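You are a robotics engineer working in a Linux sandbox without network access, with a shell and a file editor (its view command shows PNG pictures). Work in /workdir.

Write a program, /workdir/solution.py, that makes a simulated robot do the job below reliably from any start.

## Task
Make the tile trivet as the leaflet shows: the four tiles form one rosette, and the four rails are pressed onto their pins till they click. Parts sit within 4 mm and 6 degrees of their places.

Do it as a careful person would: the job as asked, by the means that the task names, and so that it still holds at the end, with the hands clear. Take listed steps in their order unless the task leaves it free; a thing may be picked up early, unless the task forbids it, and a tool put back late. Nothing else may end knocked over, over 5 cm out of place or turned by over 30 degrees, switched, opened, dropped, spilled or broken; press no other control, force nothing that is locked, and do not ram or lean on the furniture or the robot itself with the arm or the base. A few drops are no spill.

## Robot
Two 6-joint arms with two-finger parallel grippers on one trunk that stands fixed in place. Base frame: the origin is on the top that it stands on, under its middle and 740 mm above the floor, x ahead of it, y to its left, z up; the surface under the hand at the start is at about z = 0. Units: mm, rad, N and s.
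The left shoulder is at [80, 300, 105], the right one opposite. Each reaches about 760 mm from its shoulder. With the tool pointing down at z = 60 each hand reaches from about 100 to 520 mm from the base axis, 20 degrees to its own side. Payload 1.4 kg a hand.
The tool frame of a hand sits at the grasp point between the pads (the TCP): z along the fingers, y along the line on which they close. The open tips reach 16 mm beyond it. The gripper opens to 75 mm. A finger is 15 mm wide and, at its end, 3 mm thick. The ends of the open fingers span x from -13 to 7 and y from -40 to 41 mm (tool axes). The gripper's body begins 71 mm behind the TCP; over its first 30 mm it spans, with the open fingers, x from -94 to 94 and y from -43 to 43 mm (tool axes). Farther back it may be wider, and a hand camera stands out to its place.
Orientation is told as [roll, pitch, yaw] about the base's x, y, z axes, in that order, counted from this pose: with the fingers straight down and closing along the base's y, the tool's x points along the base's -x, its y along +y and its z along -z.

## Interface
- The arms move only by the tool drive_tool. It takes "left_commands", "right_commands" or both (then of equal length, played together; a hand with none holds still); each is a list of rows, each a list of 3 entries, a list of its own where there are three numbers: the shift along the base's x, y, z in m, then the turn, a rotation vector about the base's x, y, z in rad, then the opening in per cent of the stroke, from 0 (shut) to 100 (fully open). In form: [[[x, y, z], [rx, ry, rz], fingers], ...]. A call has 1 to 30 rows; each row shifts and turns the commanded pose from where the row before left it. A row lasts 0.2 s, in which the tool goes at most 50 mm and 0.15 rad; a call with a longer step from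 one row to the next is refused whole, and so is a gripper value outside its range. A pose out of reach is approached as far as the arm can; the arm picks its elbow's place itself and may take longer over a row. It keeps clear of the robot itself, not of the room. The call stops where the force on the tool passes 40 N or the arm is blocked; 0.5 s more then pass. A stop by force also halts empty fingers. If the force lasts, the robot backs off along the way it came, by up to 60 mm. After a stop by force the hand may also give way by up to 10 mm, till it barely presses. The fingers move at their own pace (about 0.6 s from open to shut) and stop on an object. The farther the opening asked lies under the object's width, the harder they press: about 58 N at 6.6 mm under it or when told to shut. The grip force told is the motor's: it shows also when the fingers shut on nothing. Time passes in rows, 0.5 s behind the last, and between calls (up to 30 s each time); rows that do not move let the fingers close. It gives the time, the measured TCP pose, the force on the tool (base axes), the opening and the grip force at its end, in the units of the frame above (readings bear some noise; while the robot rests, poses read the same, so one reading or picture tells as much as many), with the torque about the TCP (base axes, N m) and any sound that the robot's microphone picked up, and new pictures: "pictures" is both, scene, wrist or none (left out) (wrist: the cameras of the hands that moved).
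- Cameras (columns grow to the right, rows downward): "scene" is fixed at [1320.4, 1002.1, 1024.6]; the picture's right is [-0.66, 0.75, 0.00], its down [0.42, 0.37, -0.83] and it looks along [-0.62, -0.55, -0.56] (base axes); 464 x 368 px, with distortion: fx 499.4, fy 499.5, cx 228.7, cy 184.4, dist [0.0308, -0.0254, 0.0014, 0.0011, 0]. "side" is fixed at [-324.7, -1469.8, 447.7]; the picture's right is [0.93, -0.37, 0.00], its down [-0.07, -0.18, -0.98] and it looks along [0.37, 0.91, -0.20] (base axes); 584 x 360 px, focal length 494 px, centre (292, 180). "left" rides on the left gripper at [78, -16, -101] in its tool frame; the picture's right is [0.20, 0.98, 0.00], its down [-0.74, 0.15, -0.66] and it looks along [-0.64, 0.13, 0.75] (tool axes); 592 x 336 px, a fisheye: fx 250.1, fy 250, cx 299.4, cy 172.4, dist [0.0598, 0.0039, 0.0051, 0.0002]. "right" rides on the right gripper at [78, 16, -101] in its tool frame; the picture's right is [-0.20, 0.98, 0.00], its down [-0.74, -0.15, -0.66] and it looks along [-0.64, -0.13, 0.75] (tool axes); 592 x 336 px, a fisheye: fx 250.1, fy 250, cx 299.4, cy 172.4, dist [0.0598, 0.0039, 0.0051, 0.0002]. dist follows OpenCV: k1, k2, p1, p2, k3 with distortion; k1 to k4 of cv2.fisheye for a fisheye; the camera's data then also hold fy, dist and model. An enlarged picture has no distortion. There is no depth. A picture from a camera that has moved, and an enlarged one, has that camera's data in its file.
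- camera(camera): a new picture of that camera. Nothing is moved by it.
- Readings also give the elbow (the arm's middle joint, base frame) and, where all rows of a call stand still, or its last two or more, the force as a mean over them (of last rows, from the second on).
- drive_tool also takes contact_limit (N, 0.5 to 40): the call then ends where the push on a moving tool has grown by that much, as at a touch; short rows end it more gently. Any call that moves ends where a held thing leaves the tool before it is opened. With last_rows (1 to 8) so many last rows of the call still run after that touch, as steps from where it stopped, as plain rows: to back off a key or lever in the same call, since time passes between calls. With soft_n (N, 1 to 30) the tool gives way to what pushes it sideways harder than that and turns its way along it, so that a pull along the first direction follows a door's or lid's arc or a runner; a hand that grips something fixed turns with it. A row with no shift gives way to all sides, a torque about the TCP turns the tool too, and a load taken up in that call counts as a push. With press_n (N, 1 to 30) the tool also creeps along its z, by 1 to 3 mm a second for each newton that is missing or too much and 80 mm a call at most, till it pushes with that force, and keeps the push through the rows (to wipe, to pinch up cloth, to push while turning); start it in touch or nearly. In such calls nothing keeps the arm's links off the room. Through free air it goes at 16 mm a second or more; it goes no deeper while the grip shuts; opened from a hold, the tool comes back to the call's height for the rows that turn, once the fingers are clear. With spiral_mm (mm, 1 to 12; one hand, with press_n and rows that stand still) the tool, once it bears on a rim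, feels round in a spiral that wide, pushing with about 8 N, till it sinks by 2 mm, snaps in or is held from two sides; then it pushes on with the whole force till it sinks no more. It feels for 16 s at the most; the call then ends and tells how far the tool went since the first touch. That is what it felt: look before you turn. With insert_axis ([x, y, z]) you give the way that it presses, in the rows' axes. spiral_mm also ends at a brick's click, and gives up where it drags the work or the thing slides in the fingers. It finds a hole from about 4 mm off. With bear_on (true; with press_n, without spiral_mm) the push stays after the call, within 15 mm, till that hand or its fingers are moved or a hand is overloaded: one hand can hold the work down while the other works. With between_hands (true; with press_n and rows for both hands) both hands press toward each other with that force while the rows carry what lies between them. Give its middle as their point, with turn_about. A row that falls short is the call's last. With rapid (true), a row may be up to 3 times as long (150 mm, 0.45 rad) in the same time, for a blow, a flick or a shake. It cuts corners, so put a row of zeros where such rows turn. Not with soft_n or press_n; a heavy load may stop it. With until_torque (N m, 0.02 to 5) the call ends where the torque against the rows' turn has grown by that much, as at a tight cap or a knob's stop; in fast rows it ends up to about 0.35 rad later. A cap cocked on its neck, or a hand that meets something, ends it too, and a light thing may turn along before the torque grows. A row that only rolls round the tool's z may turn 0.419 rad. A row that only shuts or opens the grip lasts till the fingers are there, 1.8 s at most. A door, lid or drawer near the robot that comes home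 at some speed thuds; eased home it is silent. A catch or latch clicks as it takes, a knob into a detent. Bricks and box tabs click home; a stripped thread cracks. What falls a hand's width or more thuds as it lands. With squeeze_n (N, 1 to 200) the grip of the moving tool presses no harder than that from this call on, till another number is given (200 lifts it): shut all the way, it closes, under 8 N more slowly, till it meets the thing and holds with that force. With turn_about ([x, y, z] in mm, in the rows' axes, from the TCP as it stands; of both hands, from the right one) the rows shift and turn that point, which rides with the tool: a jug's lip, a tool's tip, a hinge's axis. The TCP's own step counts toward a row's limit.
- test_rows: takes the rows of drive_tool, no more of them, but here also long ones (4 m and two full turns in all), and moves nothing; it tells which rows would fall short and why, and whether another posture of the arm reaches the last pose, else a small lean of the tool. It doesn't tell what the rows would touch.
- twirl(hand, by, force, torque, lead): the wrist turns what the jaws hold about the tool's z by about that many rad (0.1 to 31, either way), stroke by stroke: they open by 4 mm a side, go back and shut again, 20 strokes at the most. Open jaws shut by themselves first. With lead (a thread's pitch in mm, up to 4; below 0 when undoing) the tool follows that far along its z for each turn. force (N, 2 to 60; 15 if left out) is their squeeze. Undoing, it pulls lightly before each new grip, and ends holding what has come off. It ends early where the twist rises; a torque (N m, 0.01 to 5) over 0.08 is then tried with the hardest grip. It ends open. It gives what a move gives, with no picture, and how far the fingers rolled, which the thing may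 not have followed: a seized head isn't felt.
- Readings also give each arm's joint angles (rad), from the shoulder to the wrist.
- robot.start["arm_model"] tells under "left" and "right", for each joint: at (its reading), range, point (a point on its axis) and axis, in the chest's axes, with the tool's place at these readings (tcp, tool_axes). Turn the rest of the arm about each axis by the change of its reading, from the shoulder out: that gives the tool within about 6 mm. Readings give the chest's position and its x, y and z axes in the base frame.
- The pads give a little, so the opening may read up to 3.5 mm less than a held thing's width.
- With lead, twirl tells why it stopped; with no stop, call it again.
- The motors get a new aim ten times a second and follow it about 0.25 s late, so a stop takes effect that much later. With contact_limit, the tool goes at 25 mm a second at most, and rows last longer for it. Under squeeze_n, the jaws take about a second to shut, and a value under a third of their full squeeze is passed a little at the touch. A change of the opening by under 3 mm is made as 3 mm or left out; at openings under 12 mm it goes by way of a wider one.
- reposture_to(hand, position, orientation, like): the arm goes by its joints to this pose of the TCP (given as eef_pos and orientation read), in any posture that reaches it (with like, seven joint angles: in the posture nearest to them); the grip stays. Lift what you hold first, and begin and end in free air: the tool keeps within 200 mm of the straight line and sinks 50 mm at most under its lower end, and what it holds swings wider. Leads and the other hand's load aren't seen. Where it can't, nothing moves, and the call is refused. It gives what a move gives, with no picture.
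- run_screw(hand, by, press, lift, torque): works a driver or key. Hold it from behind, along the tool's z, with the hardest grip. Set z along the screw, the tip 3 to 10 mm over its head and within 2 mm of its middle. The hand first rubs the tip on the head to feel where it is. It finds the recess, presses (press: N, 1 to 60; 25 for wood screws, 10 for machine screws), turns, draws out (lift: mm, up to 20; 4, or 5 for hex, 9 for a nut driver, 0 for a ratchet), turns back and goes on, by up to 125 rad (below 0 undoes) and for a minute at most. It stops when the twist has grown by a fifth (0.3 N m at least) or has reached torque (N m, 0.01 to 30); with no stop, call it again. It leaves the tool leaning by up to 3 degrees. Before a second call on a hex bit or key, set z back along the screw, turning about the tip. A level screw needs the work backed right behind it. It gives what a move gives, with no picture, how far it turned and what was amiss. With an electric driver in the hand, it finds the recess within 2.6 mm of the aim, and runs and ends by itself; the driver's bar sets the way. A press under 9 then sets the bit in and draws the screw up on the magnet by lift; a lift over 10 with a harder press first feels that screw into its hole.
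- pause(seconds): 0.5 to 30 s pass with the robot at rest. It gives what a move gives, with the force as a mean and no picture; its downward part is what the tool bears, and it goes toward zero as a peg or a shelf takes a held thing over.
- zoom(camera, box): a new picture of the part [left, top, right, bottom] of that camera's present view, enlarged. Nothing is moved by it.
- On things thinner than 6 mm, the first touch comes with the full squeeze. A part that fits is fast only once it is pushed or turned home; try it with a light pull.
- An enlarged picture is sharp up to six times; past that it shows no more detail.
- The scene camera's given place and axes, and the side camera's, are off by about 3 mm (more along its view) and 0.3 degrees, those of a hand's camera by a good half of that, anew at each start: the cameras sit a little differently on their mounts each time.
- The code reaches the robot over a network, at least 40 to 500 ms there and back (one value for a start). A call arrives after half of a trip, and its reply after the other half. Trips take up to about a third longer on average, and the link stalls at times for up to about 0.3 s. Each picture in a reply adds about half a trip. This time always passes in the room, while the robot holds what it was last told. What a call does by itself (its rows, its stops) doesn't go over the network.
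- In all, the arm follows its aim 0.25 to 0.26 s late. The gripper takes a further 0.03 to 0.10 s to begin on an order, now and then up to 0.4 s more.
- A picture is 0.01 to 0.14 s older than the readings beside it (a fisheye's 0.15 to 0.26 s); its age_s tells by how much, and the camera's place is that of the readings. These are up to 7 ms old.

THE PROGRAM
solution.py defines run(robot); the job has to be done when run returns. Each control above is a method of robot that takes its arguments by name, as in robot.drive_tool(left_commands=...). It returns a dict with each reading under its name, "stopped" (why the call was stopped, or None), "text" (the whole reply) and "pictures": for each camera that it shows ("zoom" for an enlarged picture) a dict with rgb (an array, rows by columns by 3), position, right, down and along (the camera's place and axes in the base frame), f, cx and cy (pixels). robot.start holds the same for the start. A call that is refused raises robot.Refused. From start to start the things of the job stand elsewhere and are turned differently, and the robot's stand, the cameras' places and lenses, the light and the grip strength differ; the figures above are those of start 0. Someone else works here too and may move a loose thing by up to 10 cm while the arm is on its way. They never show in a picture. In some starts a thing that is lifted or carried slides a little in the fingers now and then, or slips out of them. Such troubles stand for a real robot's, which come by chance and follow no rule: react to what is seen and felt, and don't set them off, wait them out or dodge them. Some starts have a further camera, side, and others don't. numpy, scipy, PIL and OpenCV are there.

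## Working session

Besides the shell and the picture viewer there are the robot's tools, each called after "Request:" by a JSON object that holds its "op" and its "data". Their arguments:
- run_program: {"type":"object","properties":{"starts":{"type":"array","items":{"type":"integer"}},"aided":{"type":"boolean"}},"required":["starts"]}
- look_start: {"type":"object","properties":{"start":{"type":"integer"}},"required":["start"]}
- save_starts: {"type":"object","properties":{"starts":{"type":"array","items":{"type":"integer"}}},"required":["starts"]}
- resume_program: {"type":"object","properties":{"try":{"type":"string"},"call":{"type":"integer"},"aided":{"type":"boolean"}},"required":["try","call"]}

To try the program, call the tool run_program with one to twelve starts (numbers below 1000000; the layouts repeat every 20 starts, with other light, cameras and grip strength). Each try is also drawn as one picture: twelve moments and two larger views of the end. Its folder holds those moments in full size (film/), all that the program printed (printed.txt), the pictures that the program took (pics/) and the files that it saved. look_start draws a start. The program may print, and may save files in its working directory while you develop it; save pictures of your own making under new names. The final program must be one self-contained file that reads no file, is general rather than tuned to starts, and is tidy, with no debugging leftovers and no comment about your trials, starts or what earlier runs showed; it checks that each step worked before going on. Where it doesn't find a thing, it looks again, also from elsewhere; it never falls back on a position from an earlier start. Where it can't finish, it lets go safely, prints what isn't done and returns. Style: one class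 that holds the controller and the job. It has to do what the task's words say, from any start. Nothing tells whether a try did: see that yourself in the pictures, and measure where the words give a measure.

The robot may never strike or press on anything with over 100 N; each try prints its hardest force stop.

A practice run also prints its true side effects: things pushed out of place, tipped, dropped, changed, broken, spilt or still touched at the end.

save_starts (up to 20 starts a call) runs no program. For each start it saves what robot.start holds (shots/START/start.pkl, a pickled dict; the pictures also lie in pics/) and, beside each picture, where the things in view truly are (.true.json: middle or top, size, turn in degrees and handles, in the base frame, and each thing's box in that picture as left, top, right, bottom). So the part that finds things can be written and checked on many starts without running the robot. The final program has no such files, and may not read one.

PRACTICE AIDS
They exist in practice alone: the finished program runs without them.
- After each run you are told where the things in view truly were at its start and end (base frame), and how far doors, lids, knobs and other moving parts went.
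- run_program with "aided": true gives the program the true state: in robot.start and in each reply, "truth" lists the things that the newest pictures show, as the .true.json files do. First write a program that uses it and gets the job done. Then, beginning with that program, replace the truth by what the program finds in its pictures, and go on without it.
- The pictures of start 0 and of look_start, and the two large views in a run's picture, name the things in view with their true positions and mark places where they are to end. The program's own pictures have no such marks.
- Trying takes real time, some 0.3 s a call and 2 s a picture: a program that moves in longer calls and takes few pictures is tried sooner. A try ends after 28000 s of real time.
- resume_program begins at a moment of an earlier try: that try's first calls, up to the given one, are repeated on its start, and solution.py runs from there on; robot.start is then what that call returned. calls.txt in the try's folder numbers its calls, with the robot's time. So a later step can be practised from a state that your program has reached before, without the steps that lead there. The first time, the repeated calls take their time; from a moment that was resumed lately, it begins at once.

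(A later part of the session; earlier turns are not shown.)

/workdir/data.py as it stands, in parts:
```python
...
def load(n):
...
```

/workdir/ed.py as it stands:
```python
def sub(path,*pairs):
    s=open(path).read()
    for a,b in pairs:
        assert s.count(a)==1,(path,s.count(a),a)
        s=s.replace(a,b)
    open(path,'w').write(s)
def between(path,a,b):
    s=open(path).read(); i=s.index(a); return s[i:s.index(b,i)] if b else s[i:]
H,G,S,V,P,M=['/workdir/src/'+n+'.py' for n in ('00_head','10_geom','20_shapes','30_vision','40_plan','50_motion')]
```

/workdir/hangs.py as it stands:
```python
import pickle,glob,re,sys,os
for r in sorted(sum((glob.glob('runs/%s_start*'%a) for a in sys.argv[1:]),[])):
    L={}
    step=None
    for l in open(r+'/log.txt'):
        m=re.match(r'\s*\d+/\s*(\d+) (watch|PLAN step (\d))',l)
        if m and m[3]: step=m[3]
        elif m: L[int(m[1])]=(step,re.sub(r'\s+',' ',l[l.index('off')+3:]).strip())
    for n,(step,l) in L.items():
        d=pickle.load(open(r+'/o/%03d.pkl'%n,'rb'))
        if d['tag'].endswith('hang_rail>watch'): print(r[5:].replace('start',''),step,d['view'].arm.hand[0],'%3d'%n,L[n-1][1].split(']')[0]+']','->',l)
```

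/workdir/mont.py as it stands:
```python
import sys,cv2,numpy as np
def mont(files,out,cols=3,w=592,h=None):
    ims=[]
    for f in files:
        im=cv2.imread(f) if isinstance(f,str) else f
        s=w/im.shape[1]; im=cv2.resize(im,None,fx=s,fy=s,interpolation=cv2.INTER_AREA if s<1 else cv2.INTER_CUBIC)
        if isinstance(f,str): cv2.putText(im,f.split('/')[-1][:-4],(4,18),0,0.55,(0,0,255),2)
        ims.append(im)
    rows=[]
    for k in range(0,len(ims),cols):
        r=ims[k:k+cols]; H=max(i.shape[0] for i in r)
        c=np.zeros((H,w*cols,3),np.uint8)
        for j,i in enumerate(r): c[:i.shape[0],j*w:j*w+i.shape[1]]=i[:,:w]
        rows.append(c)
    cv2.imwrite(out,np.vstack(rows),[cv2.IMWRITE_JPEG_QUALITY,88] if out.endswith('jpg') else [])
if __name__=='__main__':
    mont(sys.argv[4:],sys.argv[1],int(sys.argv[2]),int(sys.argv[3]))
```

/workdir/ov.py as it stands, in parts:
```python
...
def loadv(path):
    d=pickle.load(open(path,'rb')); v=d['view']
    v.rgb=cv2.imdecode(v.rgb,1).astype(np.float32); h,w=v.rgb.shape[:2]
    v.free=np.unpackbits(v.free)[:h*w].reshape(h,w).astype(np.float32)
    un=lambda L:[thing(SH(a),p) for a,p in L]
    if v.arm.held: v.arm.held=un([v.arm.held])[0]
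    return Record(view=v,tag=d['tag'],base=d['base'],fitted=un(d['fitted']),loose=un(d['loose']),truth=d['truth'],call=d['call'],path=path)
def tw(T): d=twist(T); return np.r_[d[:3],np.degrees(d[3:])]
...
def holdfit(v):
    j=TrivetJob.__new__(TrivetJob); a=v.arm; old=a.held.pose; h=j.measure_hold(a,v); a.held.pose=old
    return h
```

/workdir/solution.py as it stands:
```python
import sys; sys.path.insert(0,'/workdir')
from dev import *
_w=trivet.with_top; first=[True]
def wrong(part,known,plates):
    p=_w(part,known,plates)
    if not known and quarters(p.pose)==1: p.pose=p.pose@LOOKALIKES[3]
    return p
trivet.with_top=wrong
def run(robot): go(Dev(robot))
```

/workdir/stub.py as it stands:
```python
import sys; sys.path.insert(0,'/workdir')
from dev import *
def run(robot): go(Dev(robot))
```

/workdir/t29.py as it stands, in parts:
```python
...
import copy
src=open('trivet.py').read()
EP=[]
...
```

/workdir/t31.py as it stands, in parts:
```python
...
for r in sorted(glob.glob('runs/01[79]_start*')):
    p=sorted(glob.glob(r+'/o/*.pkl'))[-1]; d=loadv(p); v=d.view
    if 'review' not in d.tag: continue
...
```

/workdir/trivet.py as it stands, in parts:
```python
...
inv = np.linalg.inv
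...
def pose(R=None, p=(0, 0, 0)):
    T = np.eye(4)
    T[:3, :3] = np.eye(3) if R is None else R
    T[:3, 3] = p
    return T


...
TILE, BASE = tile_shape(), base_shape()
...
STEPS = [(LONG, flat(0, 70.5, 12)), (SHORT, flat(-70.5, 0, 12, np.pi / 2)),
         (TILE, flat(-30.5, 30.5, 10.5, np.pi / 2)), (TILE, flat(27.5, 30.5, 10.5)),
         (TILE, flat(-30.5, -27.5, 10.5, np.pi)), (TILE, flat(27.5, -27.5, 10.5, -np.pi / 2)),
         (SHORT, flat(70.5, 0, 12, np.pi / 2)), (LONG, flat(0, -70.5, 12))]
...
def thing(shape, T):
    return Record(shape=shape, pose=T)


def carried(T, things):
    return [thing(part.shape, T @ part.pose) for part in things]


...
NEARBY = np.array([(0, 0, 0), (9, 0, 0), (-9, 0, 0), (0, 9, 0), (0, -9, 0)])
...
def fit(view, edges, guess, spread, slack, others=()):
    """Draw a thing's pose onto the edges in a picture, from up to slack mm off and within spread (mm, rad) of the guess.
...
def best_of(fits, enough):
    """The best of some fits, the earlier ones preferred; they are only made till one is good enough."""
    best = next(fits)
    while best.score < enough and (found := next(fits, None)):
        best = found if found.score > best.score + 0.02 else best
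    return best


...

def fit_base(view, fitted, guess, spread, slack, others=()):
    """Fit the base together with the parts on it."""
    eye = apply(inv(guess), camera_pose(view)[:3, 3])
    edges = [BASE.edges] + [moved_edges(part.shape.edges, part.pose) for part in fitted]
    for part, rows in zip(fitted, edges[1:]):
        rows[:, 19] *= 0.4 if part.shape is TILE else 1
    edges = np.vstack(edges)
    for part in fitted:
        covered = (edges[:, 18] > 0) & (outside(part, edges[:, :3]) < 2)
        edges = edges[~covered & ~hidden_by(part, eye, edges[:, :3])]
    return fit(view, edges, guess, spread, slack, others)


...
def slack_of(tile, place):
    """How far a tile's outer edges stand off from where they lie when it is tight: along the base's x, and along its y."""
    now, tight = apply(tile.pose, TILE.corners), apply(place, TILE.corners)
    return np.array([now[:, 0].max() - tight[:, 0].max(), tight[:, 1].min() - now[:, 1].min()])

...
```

```bash
cd /workdir
for r in 89 91; do echo == $r; sed 's/  */ /g' runs/023_start$r/log.txt | grep -v "watch dbase\|tile\|measure db" | sed -n '/PLAN step [16] short rail \[ *\(19\|48\)/,$p' | cut -c1-130 | head -62; done
```

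```text
== 89
293/ 75 PLAN step 6 short rail [ 190.15 -253. 11.43] right cost 8.7 lean 0 via [400. 0.1 6.5]
298/ 76 inspect [ 0.27 -0.73 -2.06 0. 0.32 1.41] 0.92/0.92
302/ 76 picked gap 12.2 hold [ 0.11 -0.01 -0. 0. 0. -0.41]
306/ 76 PLAN step 6 short rail [400. 0.1 6.5] right cost 0.3 lean 0 
309/ 77 inspect [ 2.3 2.22 -1.68 0. 0.01 -0.42] 0.94/1.00
316/ 77 picked gap 21.0 hold [ 0.12 0. 0.66 0. -0.06 0. ]
337/ 80 press stages 5 clicked False moved [-0.14 0.11 -0.26 -0.15 -0.04 -0.23]
347/ 80 press stages 5 clicked False moved [ 0.38 0.18 -0.07 -0.05 -0.17 -0.12]
358/ 80 press stages 5 clicked False moved [ 0.1 -0.31 0.28 -0. 0.01 -0.17]
Setback: the short rail doesn't click
387/ 93 survey base [244.67 -8.03] -90.2 loose l375,-192,14 s245,-79,18 fix 2 1
399/ 94 press stages 5 clicked False moved [ 0.91 -0.09 -0.11 0.64 0.22 -0.11]
410/ 94 press stages 5 clicked False moved [ 1.22 0.3 0.13 -0.03 0.17 0.17]
420/ 94 press stages 5 clicked False moved [ 1.1 -0.1 0.4 -0.11 0.29 -0.12]
Setback: the short rail doesn't click
481/119 survey base [244.82 -8.02] -90.1 loose l375,-192,14 s245,-79,20 fix 2 1
481/119 PLAN step 6 short rail [244.85 -78.74 19.64] left cost 12.2 lean 0 via [320. 260.1 21. ]
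485/120 inspect [ 1.3 -0.97 -0.07 0. 0.46 0.04] 0.80/1.00
489/120 picked gap 20.6 hold [ 0.82 -0. 0.88 0. 0.19 -0. ]
493/120 PLAN step 6 short rail [320. 260.1 21. ] left cost 8.2 lean 0 via [400. 40.1 6.5]
496/121 inspect [ 1.75 -0.76 1.4 -0. -1.15 0.04] 0.84/1.00
500/121 picked gap 12.0 hold [ 0.1 -0.82 -0. -0. -0. 0.07]
504/121 PLAN step 6 short rail [400. 40.1 6.5] left cost 0.2 lean 0 
507/122 inspect [ 1.02 2.83 -2.17 0. 0.46 -0.15] 0.93/0.99
513/122 picked gap 21.0 hold [-0.34 0. -1.23 -0. -0.12 0. ]
 !! call 539 drive_tool stopped: None | sound: snap | 
540/128 press stages 1 clicked True moved [ 0.74 0.72 1.8 -0.16 -0.23 0.12]
541/128 PLAN step 7 long rail [ 374.68 -191.88 14.14] right cost 0.0 lean 0 
546/129 inspect [ 0.51 1.45 0.58 -0. 0.3 0.24] 0.80/1.00
550/129 picked gap 21.0 hold [ 0.74 0. -0.17 0. -0.19 -0. ]
 !! call 633 drive_tool stopped: None | sound: snap | 
634/152 press stages 2 clicked True moved [ 0.12 -0.22 1.31 -0.03 0.46 -0.11]
The trivet is assembled.
== 91
 70/ 21 PLAN step 1 short rail [ 481.29 -145.46 9.68] right cost 8.8 lean 0 via [180. -20. 6.5]
 73/ 22 inspect [ 1.96 1.27 0.12 -0. -0.34 1.53] 0.89/1.00
 77/ 22 picked gap 11.9 hold [-1.19 -0.25 -0. 0. 0. -0.06]
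 82/ 22 PLAN step 1 short rail [180. -20. 6.5] left cost 0.0 lean 0 
 86/ 23 inspect [ 0.44 -3.12 3.08 0. 0.16 -0.71] 0.92/1.00
 90/ 23 picked gap 20.9 hold [ 0.8 -0. -0.62 -0. -0.12 0. ]
115/ 27 press stages 5 clicked False moved [ 1.17 -0.99 0.06 -0.15 0.13 0.11]
125/ 27 press stages 5 clicked False moved [ 0.69 -0.2 -0.08 0.3 0.15 -0. ]
136/ 27 press stages 5 clicked False moved [ 0.04 0.22 -0.2 0.07 0.11 -0. ]
Setback: the short rail doesn't click
166/ 40 survey base [336.2 32.24] -72.2 loose t422,213,14 t461,303,9 t233,346,13 t238,260,14 s248,-225,19 l251,-128,18 s314,101,18
176/ 41 press stages 5 clicked False moved [0.57 0.31 0.4 0.17 0.27 0.17]
187/ 41 press stages 5 clicked False moved [ 0.95 -0.64 -0.58 0.02 0.23 -0. ]
198/ 41 press stages 5 clicked False moved [ 0.01 -0.31 -0.5 -0.11 0.01 -0.11]
Setback: the short rail doesn't click
258/ 66 survey base [336.02 31.95] -72.2 loose t460,303,10 t421,212,15 t237,259,15 t232,345,14 s248,-224,19 l250,-127,19 s314,100,
258/ 66 PLAN step 1 short rail [314.47 100.46 18.38] left cost 13.6 lean 0 via [ 380. -200. 21.]
261/ 67 inspect [-0.05 -0.07 -0.29 0. -0.21 0.1 ] 0.88/1.00
265/ 67 picked gap 20.9 hold [-0.72 -0. 0.19 0. 0.11 0. ]
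270/ 67 PLAN step 1 short rail [ 380. -200. 21.] right cost 9.9 lean 0 via [ 360. -220. 16.5]
277/ 68 inspect [0. 0. 0. 0. 0. 0.] 0.39/1.00
Setback: the short rail isn't where it was
337/ 92 survey base [335.87 32.62] -72.3 loose t421,213,15 t460,304,10 t238,260,15 t232,346,15 s248,-224,19 s381,-214,17 l251,-127
337/ 92 PLAN step 1 short rail [ 381.16 -213.52 16.52] right cost 1.9 lean 16 
340/ 93 inspect [ 0.74 1. 0.91 0. 0.19 -0.05] 0.88/1.00
344/ 93 picked gap 20.6 hold [-0.28 0. -0.43 -0. -0.12 0. ]
 !! call 366 drive_tool stopped: stopped in row 3 (right hand): the arm was blocked (hand on something outside); the commanded pos
366/ 97 press stages 3 clicked False moved [-1.02 1.14 1.79 0.06 -0.29 0.22]
 !! call 375 drive_tool stopped: stopped in row 3 (right hand): the arm was blocked (hand on something outside); the commanded pos
375/ 97 press stages 3 clicked False moved [ 0.39 1.71 -0.06 -0.3 0.27 0.06]
 !! call 387 drive_tool stopped: stopped in row 2 (right hand): the arm was blocked (hand on something outside); the commanded pos
387/ 97 press stages 4 clicked False moved [ 5.26 -0.08 1.96 0.07 1.38 -0.33]
Setback: the short rail doesn't click
449/122 survey base [336.19 32.5 ] -72.3 loose t460,303,10 t421,213,15 t238,259,15 t232,346,14 s248,-224,18 l250,-127,19 s314,100,
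449/122 PLAN step 1 short rail [314.43 99.81 18.45] left cost 18.6 lean 8 via [ 380. -180. 21.]
452/123 inspect [-1.45 -0.51 -0.2 0. -0.3 0.08] 0.90/1.00
456/123 picked gap 20.9 hold [-0.17 -0. 0.96 -0. -0.17 0. ]
461/123 PLAN step 1 short rail [ 380. -180. 21.] right cost 9.5 lean 8 via [180. 60. 6.5]
466/124 inspect [-0. 0. 0. 0. 0. 0.] 0.54/1.00
Setback: the short rail isn't where it was
526/148 survey base [335.75 32.54] -72.3 loose t421,212,15 t460,303,10 t237,260,15 t232,346,14 s247,-224,18 l250,-127,19 s387,-192
526/148 PLAN step 1 short rail [ 247.48 -223.96 18.38] right cost 2.1 lean 8 
529/149 inspect [ 0.55 -0.33 1.11 -0. 0.55 0.11] 0.86/1.00
533/149 picked gap 20.9 hold [ 0.11 0. -0.09 -0. -0.01 0. ]
 !! call 554 drive_tool stopped: None | sound: snap | 
555/153 press stages 2 clicked True moved [-0.54 -1.02 0.96 0.16 -0.13 0.43]
561/154 inspect [ 0.51 0.18 1.25 -0.27 -0.14 -0.13] 0.98/1.00
565/154 picked gap 57.0 hold [-0. 0.26 -0.12 0.08 0. 0. ]
592/161 inspect [-0.9 1.07 -0.05 -0.29 1.43 0.44] 0.98/1.00
599/161 picked gap 57.0 hold [-1.22 0. 0.09 -0. 0.04 0. ]
625/167 inspect [ 0.02 0.58 0.39 0.02 -0.06 -0. ] 0.98/1.00
631/167 picked gap 57.0 hold [ 0.59 0. -0.32 -0. 0.1 -0. ]
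655/173 inspect [ 1.11 1.1 1.15 0.92 -0.67 -0. ] 0.97/1.00
659/173 picked gap 57.0 hold [ 0. 0.98 -0.12 0.15 -0. 0. ]
679/178 PLAN step 6 short rail [ 387.43 -191.7 16.4 ] right cost 0.3 lean 0 
684/179 inspect [ 0.04 0.59 0.27 -0. 0.25 0.21] 0.92/1.00
688/179 picked gap 20.9 hold [-0.46 0. -0.88 0. -0.08 -0. ]
712/183 press stages 5 clicked False moved [-0.16 0.39 -0.36 -0.01 0.12 -0.17]
722/183 press stages 5 clicked False moved [ 0.32 0.54 -0.35 -0.43 0.23 0. ]
733/183 press stages 5 clicked False moved [ 0.69 0.83 0.51 -0. -0.05 -0.29]
Setback: the short rail doesn't click
762/196 survey base [335.31 32.79] -72.4 loose l250,-127,18 s357,-35,17 fix 2 1
```

```bash
cd /workdir && python3 hangs.py 023 | cut -c5-110; grep -h -B1 "^Setback: the short rail doesn't" runs/023_start{89,91}/log.txt | grep measure | sed 's/  */ /g' | cut -c1-140; sed 's/  */ /g' runs/023_start89/log.txt | sed -n '/PLAN step 7/,$p' | grep watch | cut -d' ' -f2,4- | cut -c1-150 | head -12
```

```text
45 0 r  20 [ 0.45 -0.72 14.96] -> [ 0.1 -0.39 2.21] [0.02 0.36 0.12] 0.95/0.70 0.86/0.34
45 1 l  24 [ 0.14 0.06 16.27] -> [ 0.27 -0.22 11.77] [ 1.99 -0.07 -0.22] 0.90/0.77 0.90/0.44
45 1 l  29 [ 0.59 -0.43 15.3 ] -> [ 0.44 -0.86 2.2 ] [0.62 0.71 0.17] 0.89/0.78 0.89/0.43
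45 6 l  71 [-0.62 -0.56 15.92] -> [ 0.13 -0.63 4. ] [ 0.14 -0.25 0.06] 0.88/0.77 0.89/0.61
45 7 r  75 [ 0.11 -0.38 13.5 ] -> [ 0.54 -0.16 5. ] [ 0.01 -0.27 -0.22] 0.81/0.68 0.85/0.56
47 0 l  20 [ 0.02 0.82 15.69] -> [-0.12 -0.44 4.61] [-0.16 -0. 0.13] 0.87/0.66 0.86/0.42
47 1 l  24 [-0.17 -0.53 15.76] -> [-0.28 -0.02 3.59] [0.26 0. 0.19] 0.93/0.78 0.92/0.47
47 6 l  54 [-0.97 -0.49 14.13] -> [ 0.18 -0.95 5.67] [-0.12 0. -0.26] 0.89/0.78 0.90/0.65
47 7 r  59 [ 0.02 -0.16 14.91] -> [ 0.02 -0.18 5.41] [0.13 0.06 0.16] 0.72/0.68 0.88/0.57
89 0 r  32 [-0.11 -0.05 15.55] -> [0.2 0.16 3.94] [-0.21 -0.22 -0.12] 0.95/0.73 0.90/0.37
89 1 r  38 [ 0.37 -1.16 17.3 ] -> [-0.4 0.18 5.23] [-0.12 0.09 -0.16] 0.94/0.78 0.92/0.54
89 6 r  80 [-0.42 -0.8 15.12] -> [-0.2 -0.45 6.04] [ 0.29 0.34 -0.07] 0.85/0.77 0.93/0.56
89 6 l 128 [ 0.29 -0.64 16.15] -> [ 0.27 -0.13 6.35] [-0.14 -0.29 0.07] 0.86/0.79 0.79/0.66
89 7 r 133 [ 0.21 -1.06 14.15] -> [-1.12 -0.55 10.59] [0.29 0.09 0.2 ] 0.91/0.68 0.81/0.56
89 7 r 138 [ 0.08 -0.03 15.17] -> [-0.72 1.01 12.12] [ 0.45 1.16 -0.15] 0.90/0.67 0.80/0.56
89 7 r 142 [ 0.96 -0.95 16.21] -> [-0.49 -0.77 10.74] [0.29 0.73 0.22] 0.93/0.67 0.81/0.55
89 7 r 144 [ 0.11 -1.13 17. ] -> [-2.15 -1.32 11.16] [ 0.01 -0.31 0.2 ] 0.92/0.67 0.81/0.55
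89 7 r 148 [ 1.8 0. 15.4] -> [ 0.29 0.53 10.76] [ 0.08 -0.07 -0.18] 0.89/0.67 0.79/0.54
89 7 r 152 [ 0.67 -1.67 15.05] -> [ 0.08 -0.45 6.75] [0.11 0.13 0.14] 0.95/0.67 0.79/0.53
91 0 r  21 [ 0.74 0.35 16.28] -> [0.42 0.13 4.51] [ 0.42 0.35 -0.08] 0.93/0.73 0.85/0.49
91 1 l  27 [ 0.46 -0.21 15.65] -> [ 0.24 -0.13 5.61] [ 0.85 -0.59 0.12] 0.93/0.77 0.82/0.46
91 1 r  97 [-0.26 -0.32 14.82] -> [ 0.37 -0.57 3.46] [-0.06 0. 0.01] 0.91/0.80 0.86/0.55
91 1 r 153 [-0.16 -0.14 14.78] -> [ 0.29 -0.42 2.48] [ 0.06 0.23 -0.1 ] 0.94/0.77 0.86/0.56
91 6 r 183 [-0.08 -1.11 12.96] -> [ 0.25 -0.4 5.15] [0.28 0.37 0.13] 0.95/0.78 0.91/0.57
91 6 r 204 [-0.07 -0.22 15.38] -> [-0.27 -0.35 4.13] [2.28 0.48 0.03] 0.96/0.79 0.89/0.57
91 7 r 210 [-0.25 -1.08 14.72] -> [-0.12 -0.26 6.19] [ 0.47 -0.02 0.15] 0.88/0.73 0.89/0.58
360/ 81 measure dbase [ 0.04 -0.97 0.78 0.05] off [-1.43 -0.59 3.29] [0.66 0.58 1.27] slack 0.83/0.69 0.78/0.54
422/ 95 measure dbase [-0.44 0.59 1.49 0.16] off [ 0.53 -0.06 1.74] [ 0.37 -0.17 -0.29] slack 0.83/0.72 0.81/0.55
138/ 28 measure dbase [-1.44 0.95 0.23 0.11] off [-0.05 -0.79 2.32] [ 1.65 -0.89 -0.07] slack 0.82/0.55 0.94/0.53
200/ 42 measure dbase [-0.55 1.47 0.61 0.02] off [-0.31 -0.39 0.43] [ 0.82 -0.2 -0.02] slack 0.82/0.53 0.96/0.53
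390/ 98 measure dbase [ 0.24 -0. 0.51 -0.09] off [-0.24 -0.72 1.47] [1.14 0.18 0.29] slack 0.86/0.58 0.93/0.56
735/184 measure dbase [-0.33 -1.39 0.62 0.03] off [ 0.22 -0.02 2.05] [1.1 0.48 0.35] slack 0.84/0.68 0.95/0.54
watch [ 1.26 -1.62 0.03 -0.1 ] dhold [ 0.37 0.07 1.5 0.05 0.01 -0.03] off [-3.44 3.54 31.71] [ 0.26 0.76 -0.46] 0.92/0.67 0.81/0.65
watch [ 0.04 -0.94 0.47 0.19] dhold [-0. -0.01 0.08 -0.01 0.07 -0.06] off [ 2.05 -0.43 12.98] [-0.08 -0.54 -0.31] 0.92/0.68 0.81/0.56
watch [ 0.88 0.37 0.26 -0.16] dhold [-0.09 0. 0.07 -0.01 0.01 -0.01] off [ 0.21 -1.06 14.15] [ 0.02 -0.29 0.01] 0.92/0.68 0.81/0.57
watch [-1.01 0.03 -1.02 -0.02] dhold [-0. -0.01 -0.09 0.01 -0.05 0.06] off [-1.12 -0.55 10.59] [0.29 0.09 0.2 ] 0.91/0.68 0.81/0.56
watch [ 0.27 0.36 0.61 -0.02] dhold [0.08 0.02 0.05 0.04 0.1 0.08] off [-2.26 -0.63 19.76] [0.25 0.31 0.3 ] 0.89/0.67 0.81/0.62
watch [ 0.66 0.32 0.2 -0.11] dhold [-0.05 -0.08 -0.19 -0.01 -0.19 -0.03] off [-0.13 -2. 15.81] [-0.06 0.35 0.04] 0.94/0.68 0.81/0.58
watch [ 0.37 0.21 -0.14 0.04] dhold [0.04 0.02 0.07 0.02 0.08 0.02] off [ 0.95 -1.71 15.56] [-0.16 -0.02 0.02] 0.94/0.67 0.81/0.58
watch [-0.04 0.09 0.02 -0.04] dhold [-0.05 0.06 0.14 -0.05 0.07 -0.02] off [ 0.08 -0.03 15.17] [-0.11 -0.09 -0.07] 0.91/0.67 0.81/0.56
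watch [-0.86 -0.39 -0.73 0.15] dhold [ 0.02 0.04 0.12 -0.03 -0.64 0.06] off [-0.72 1.01 12.12] [ 0.45 1.16 -0.15] 0.90/0.67 0.80/0.56
watch [ 0.76 0.03 0.96 -0.03] dhold [ 0.03 0. -0.05 0.02 0.01 0.01] off [-0.37 0.92 20.17] [ 0.25 0.64 -0.12] 0.94/0.67 0.81/0.60
watch [-0.88 -0.88 0.03 0.08] dhold [ 0.05 -0.05 -0.14 -0. -0.11 0.01] off [ 1.26 0.3 16.31] [ 0.03 -0. -0.13] 0.92/0.67 0.82/0.58
watch [ 0.12 -0.3 -0.18 0.08] dhold [-0.03 0.04 0.18 -0.03 0.14 -0.03] off [ 0.96 -0.95 16.21] [ 0.03 -0.18 -0.13] 0.92/0.67 0.81/0.58
```

```bash
cd /workdir && cat > t33.py <<'E'
from ov import *
import re
src=open('trivet.py').read(); g={}; exec(src.replace("0.4 if part.shape is TILE else 1","0.0 if part.shape.name=='tile' else 1"),g)
for r in sorted(glob.glob('runs/02[23]_start*')):
  out={}
  for p in sorted(glob.glob(r+'/o/*.pkl')):
    d=pickle.load(open(p,'rb'))
    if len(d['fitted'])<6 or not d['view'].arm.held or 'watch' not in d['tag']: continue
    d=loadv(p); v=d.view; held=[holdfit(v)]
    f=best_of((fit_base(v,d.fitted,d.base@pose(p=s/2),(6,6,4,.02,.02,.04),8,held) for s in NEARBY),.86)
    f2=g['fit_base'](v,d.fitted,f.pose,(6,6,4,.02,.02,.04),2,held)
    P=STEPS[len(d.fitted)][1]; e=tw(inv(f.pose@P)@f2.pose@P); e[:3]=P[:3,:3]@e[:3]
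    out.setdefault((len(d.fitted),v.arm.hand[0]),[]).append(np.r_[e[[0,1,2,5]],f.score,f2.score])
  for k,a in out.items(): print(r[5:].replace('start',''),k,len(a),np.mean(a,0),'sd',np.std(a,0)[:3])
E
python3 t33.py; python3 mont.py v/a.png 2 592 runs/023_start89/o/133.jpg runs/023_start89/o/148.jpg
```

```text
022_43 (6, 'r') 4 [-0.1  -0.02  0.16 -0.    0.9   0.88] sd [0.02 0.   0.19]
022_43 (7, 'r') 9 [ 0.06 -0.56  1.67 -0.12  0.8   0.82] sd [0.05 0.12 0.34]
022_44 (6, 'r') 4 [ 0.14  0.04 -0.04  0.07  0.89  0.84] sd [0.14 0.15 0.64]
022_44 (7, 'l') 5 [ 0.23 -0.15  0.41  0.05  0.87  0.85] sd [0.15 0.06 0.19]
022_69 (6, 'l') 4 [-0.02  0.09 -0.3  -0.    0.79  0.72] sd [0.11 0.11 0.68]
022_69 (7, 'r') 8 [-0.06 -0.24  0.79 -0.1   0.82  0.86] sd [0.02 0.05 0.08]
022_71 (6, 'r') 6 [ 0.02 -0.03 -0.83  0.02  0.85  0.81] sd [0.03 0.03 0.34]
023_45 (6, 'l') 3 [-0.08  0.01  0.    0.01  0.87  0.82] sd [0.06 0.01 0.35]
023_45 (7, 'r') 3 [ 0.26 -0.25  0.49  0.05  0.82  0.77] sd [0.07 0.05 0.07]
023_47 (6, 'l') 5 [-0.39 -0.07  0.29 -0.05  0.9   0.88] sd [0.01 0.01 0.29]
023_47 (7, 'r') 4 [-0.02  0.03  0.06  0.02  0.87  0.84] sd [0.01 0.03 0.07]
023_89 (6, 'r') 3 [-0.01  0.02 -0.19 -0.01  0.91  0.87] sd [0.01 0.02 0.19]
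023_89 (6, 'l') 6 [-0.17  0.46  0.07  0.08  0.78  0.86] sd [0.06 0.08 0.16]
023_89 (7, 'r') 23 [-0.04  0.02  0.19 -0.01  0.8   0.87] sd [0.01 0.04 0.11]
023_91 (6, 'r') 9 [ 0.02  0.22 -0.58  0.04  0.88  0.87] sd [0.04 0.2  0.4 ]
023_91 (7, 'r') 5 [-0.01  0.01  0.3   0.01  0.88  0.88] sd [0.01 0.05 0.09]
```

View /workdir/v/a.png

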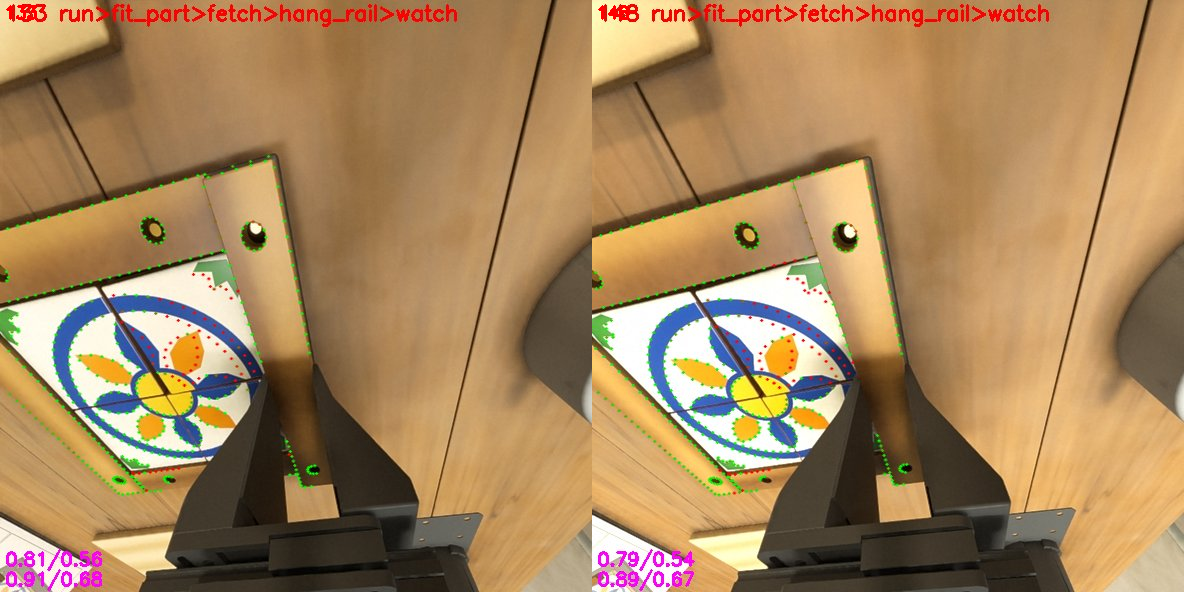

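```bash
cd /workdir && cat > t34.py <<'E'
from ov import *
for r in sorted(sum((glob.glob('runs/%s_start*'%a) for a in sys.argv[1:]),[])):
  last={}; out=[]
  for p in sorted(glob.glob(r+'/o/*.pkl')):
    d=pickle.load(open(p,'rb'))
    if len(d['fitted'])<3 or 'watch' not in d['tag']: continue
    d=loadv(p); v=d.view
    try: held=[holdfit(v)] if v.arm.held else []
    except RuntimeError: continue
    f=best_of((fit_base(v,d.fitted,d.base@pose(p=s/2),(6,6,4,.02,.02,.04),8,held) for s in NEARBY),.86)
    if f.score<.6: continue
    parts=carried(f.pose,d.fitted)
    for i in range(2,min(6,len(parts))):
        g=fit(v,TILE.edges,parts[i].pose,(3,3,.3,.003,.003,.05),5,held+[o for o in parts if o is not parts[i]])
        if g.score<.7 or g.seen<.4: continue
        sl=slack_of(thing(TILE,inv(f.pose)@g.pose),STEPS[i][1]); old=last.get(i,slack_of(d.fitted[i],STEPS[i][1]))
        if np.abs(sl-old).max()>.9: out.append('%s:st%d %s %s %s->%s'%(p[-7:-4],len(parts),d.tag.split('>')[-3][:8],'ABCD'[i-2],old.round(1),sl.round(1)))
        last[i]=sl
  print(r[5:],'; '.join(out))
E
python3 t34.py 022 023 | sed 's/  */ /g' | cut -c1-420
```

```text
022_start43 071:st7 hang_rai D [-0. 0.3]->[1.3 0.4]
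022_start44 
022_start69 
022_start71 
023_start45 
023_start47 
023_start89 123:st6 hang_rai D [1.5 0.6]->[2.2 3.8]; 153:st8 run D [2.4 3.5]->[1.8 2.3]
023_start91 
```

```bash
cd /workdir && ls && wc -l src/*.py trivet.py && cat stub.py && cat build.sh && cat ed.py
```

```text
E_base.npy
E_both.npy
E_tool.npy
V17.pkl
V9c.pkl
__pycache__
build.sh
bundle.pkl
bundle2.pkl
core.py
data.py
det.pkl
dev.py
ed.py
exp.py
hangs.py
kin.py
mont.py
ov.py
pics
runs
shots
solution.py
src
src_v1
src_v2
start0
stub.py
survey_run.py
t1.py
t10.py
t11.py
t12.py
t13.py
t14.py
t15.py
t16.py
t17.py
t18.py
t19.py
t2.py
t20.py
t21.py
t22.py
t23.py
t24.py
t25.py
t26.py
t27.py
t28.py
t29.py
t3.py
t30.py
t31.py
t32.py
t33.py
t34.py
t4.py
t5.py
t6.py
t7.py
t8.py
t9.py
terms.pkl
trivet.py
truecal.pkl
v
vis0.py
w27.pkl
    20 src/00_head.py
   170 src/10_geom.py
   197 src/20_shapes.py
   295 src/30_vision.py
   137 src/40_plan.py
   490 src/50_motion.py
  1309 trivet.py
  2618 total
import sys; sys.path.insert(0,'/workdir')
from dev import *
def run(robot): go(Dev(robot))
#!/bin/sh
cd /workdir && cat src/*.py > trivet.py && python3 -m pyflakes trivet.py 2>/dev/null; python3 -c "import trivet"
def sub(path,*pairs):
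    s=open(path).read()
    for a,b in pairs:
        assert s.count(a)==1,(path,s.count(a),a)
        s=s.replace(a,b)
    open(path,'w').write(s)
def between(path,a,b):
    s=open(path).read(); i=s.index(a); return s[i:s.index(b,i)] if b else s[i:]
H,G,S,V,P,M=['/workdir/src/'+n+'.py' for n in ('00_head','10_geom','20_shapes','30_vision','40_plan','50_motion')]
```

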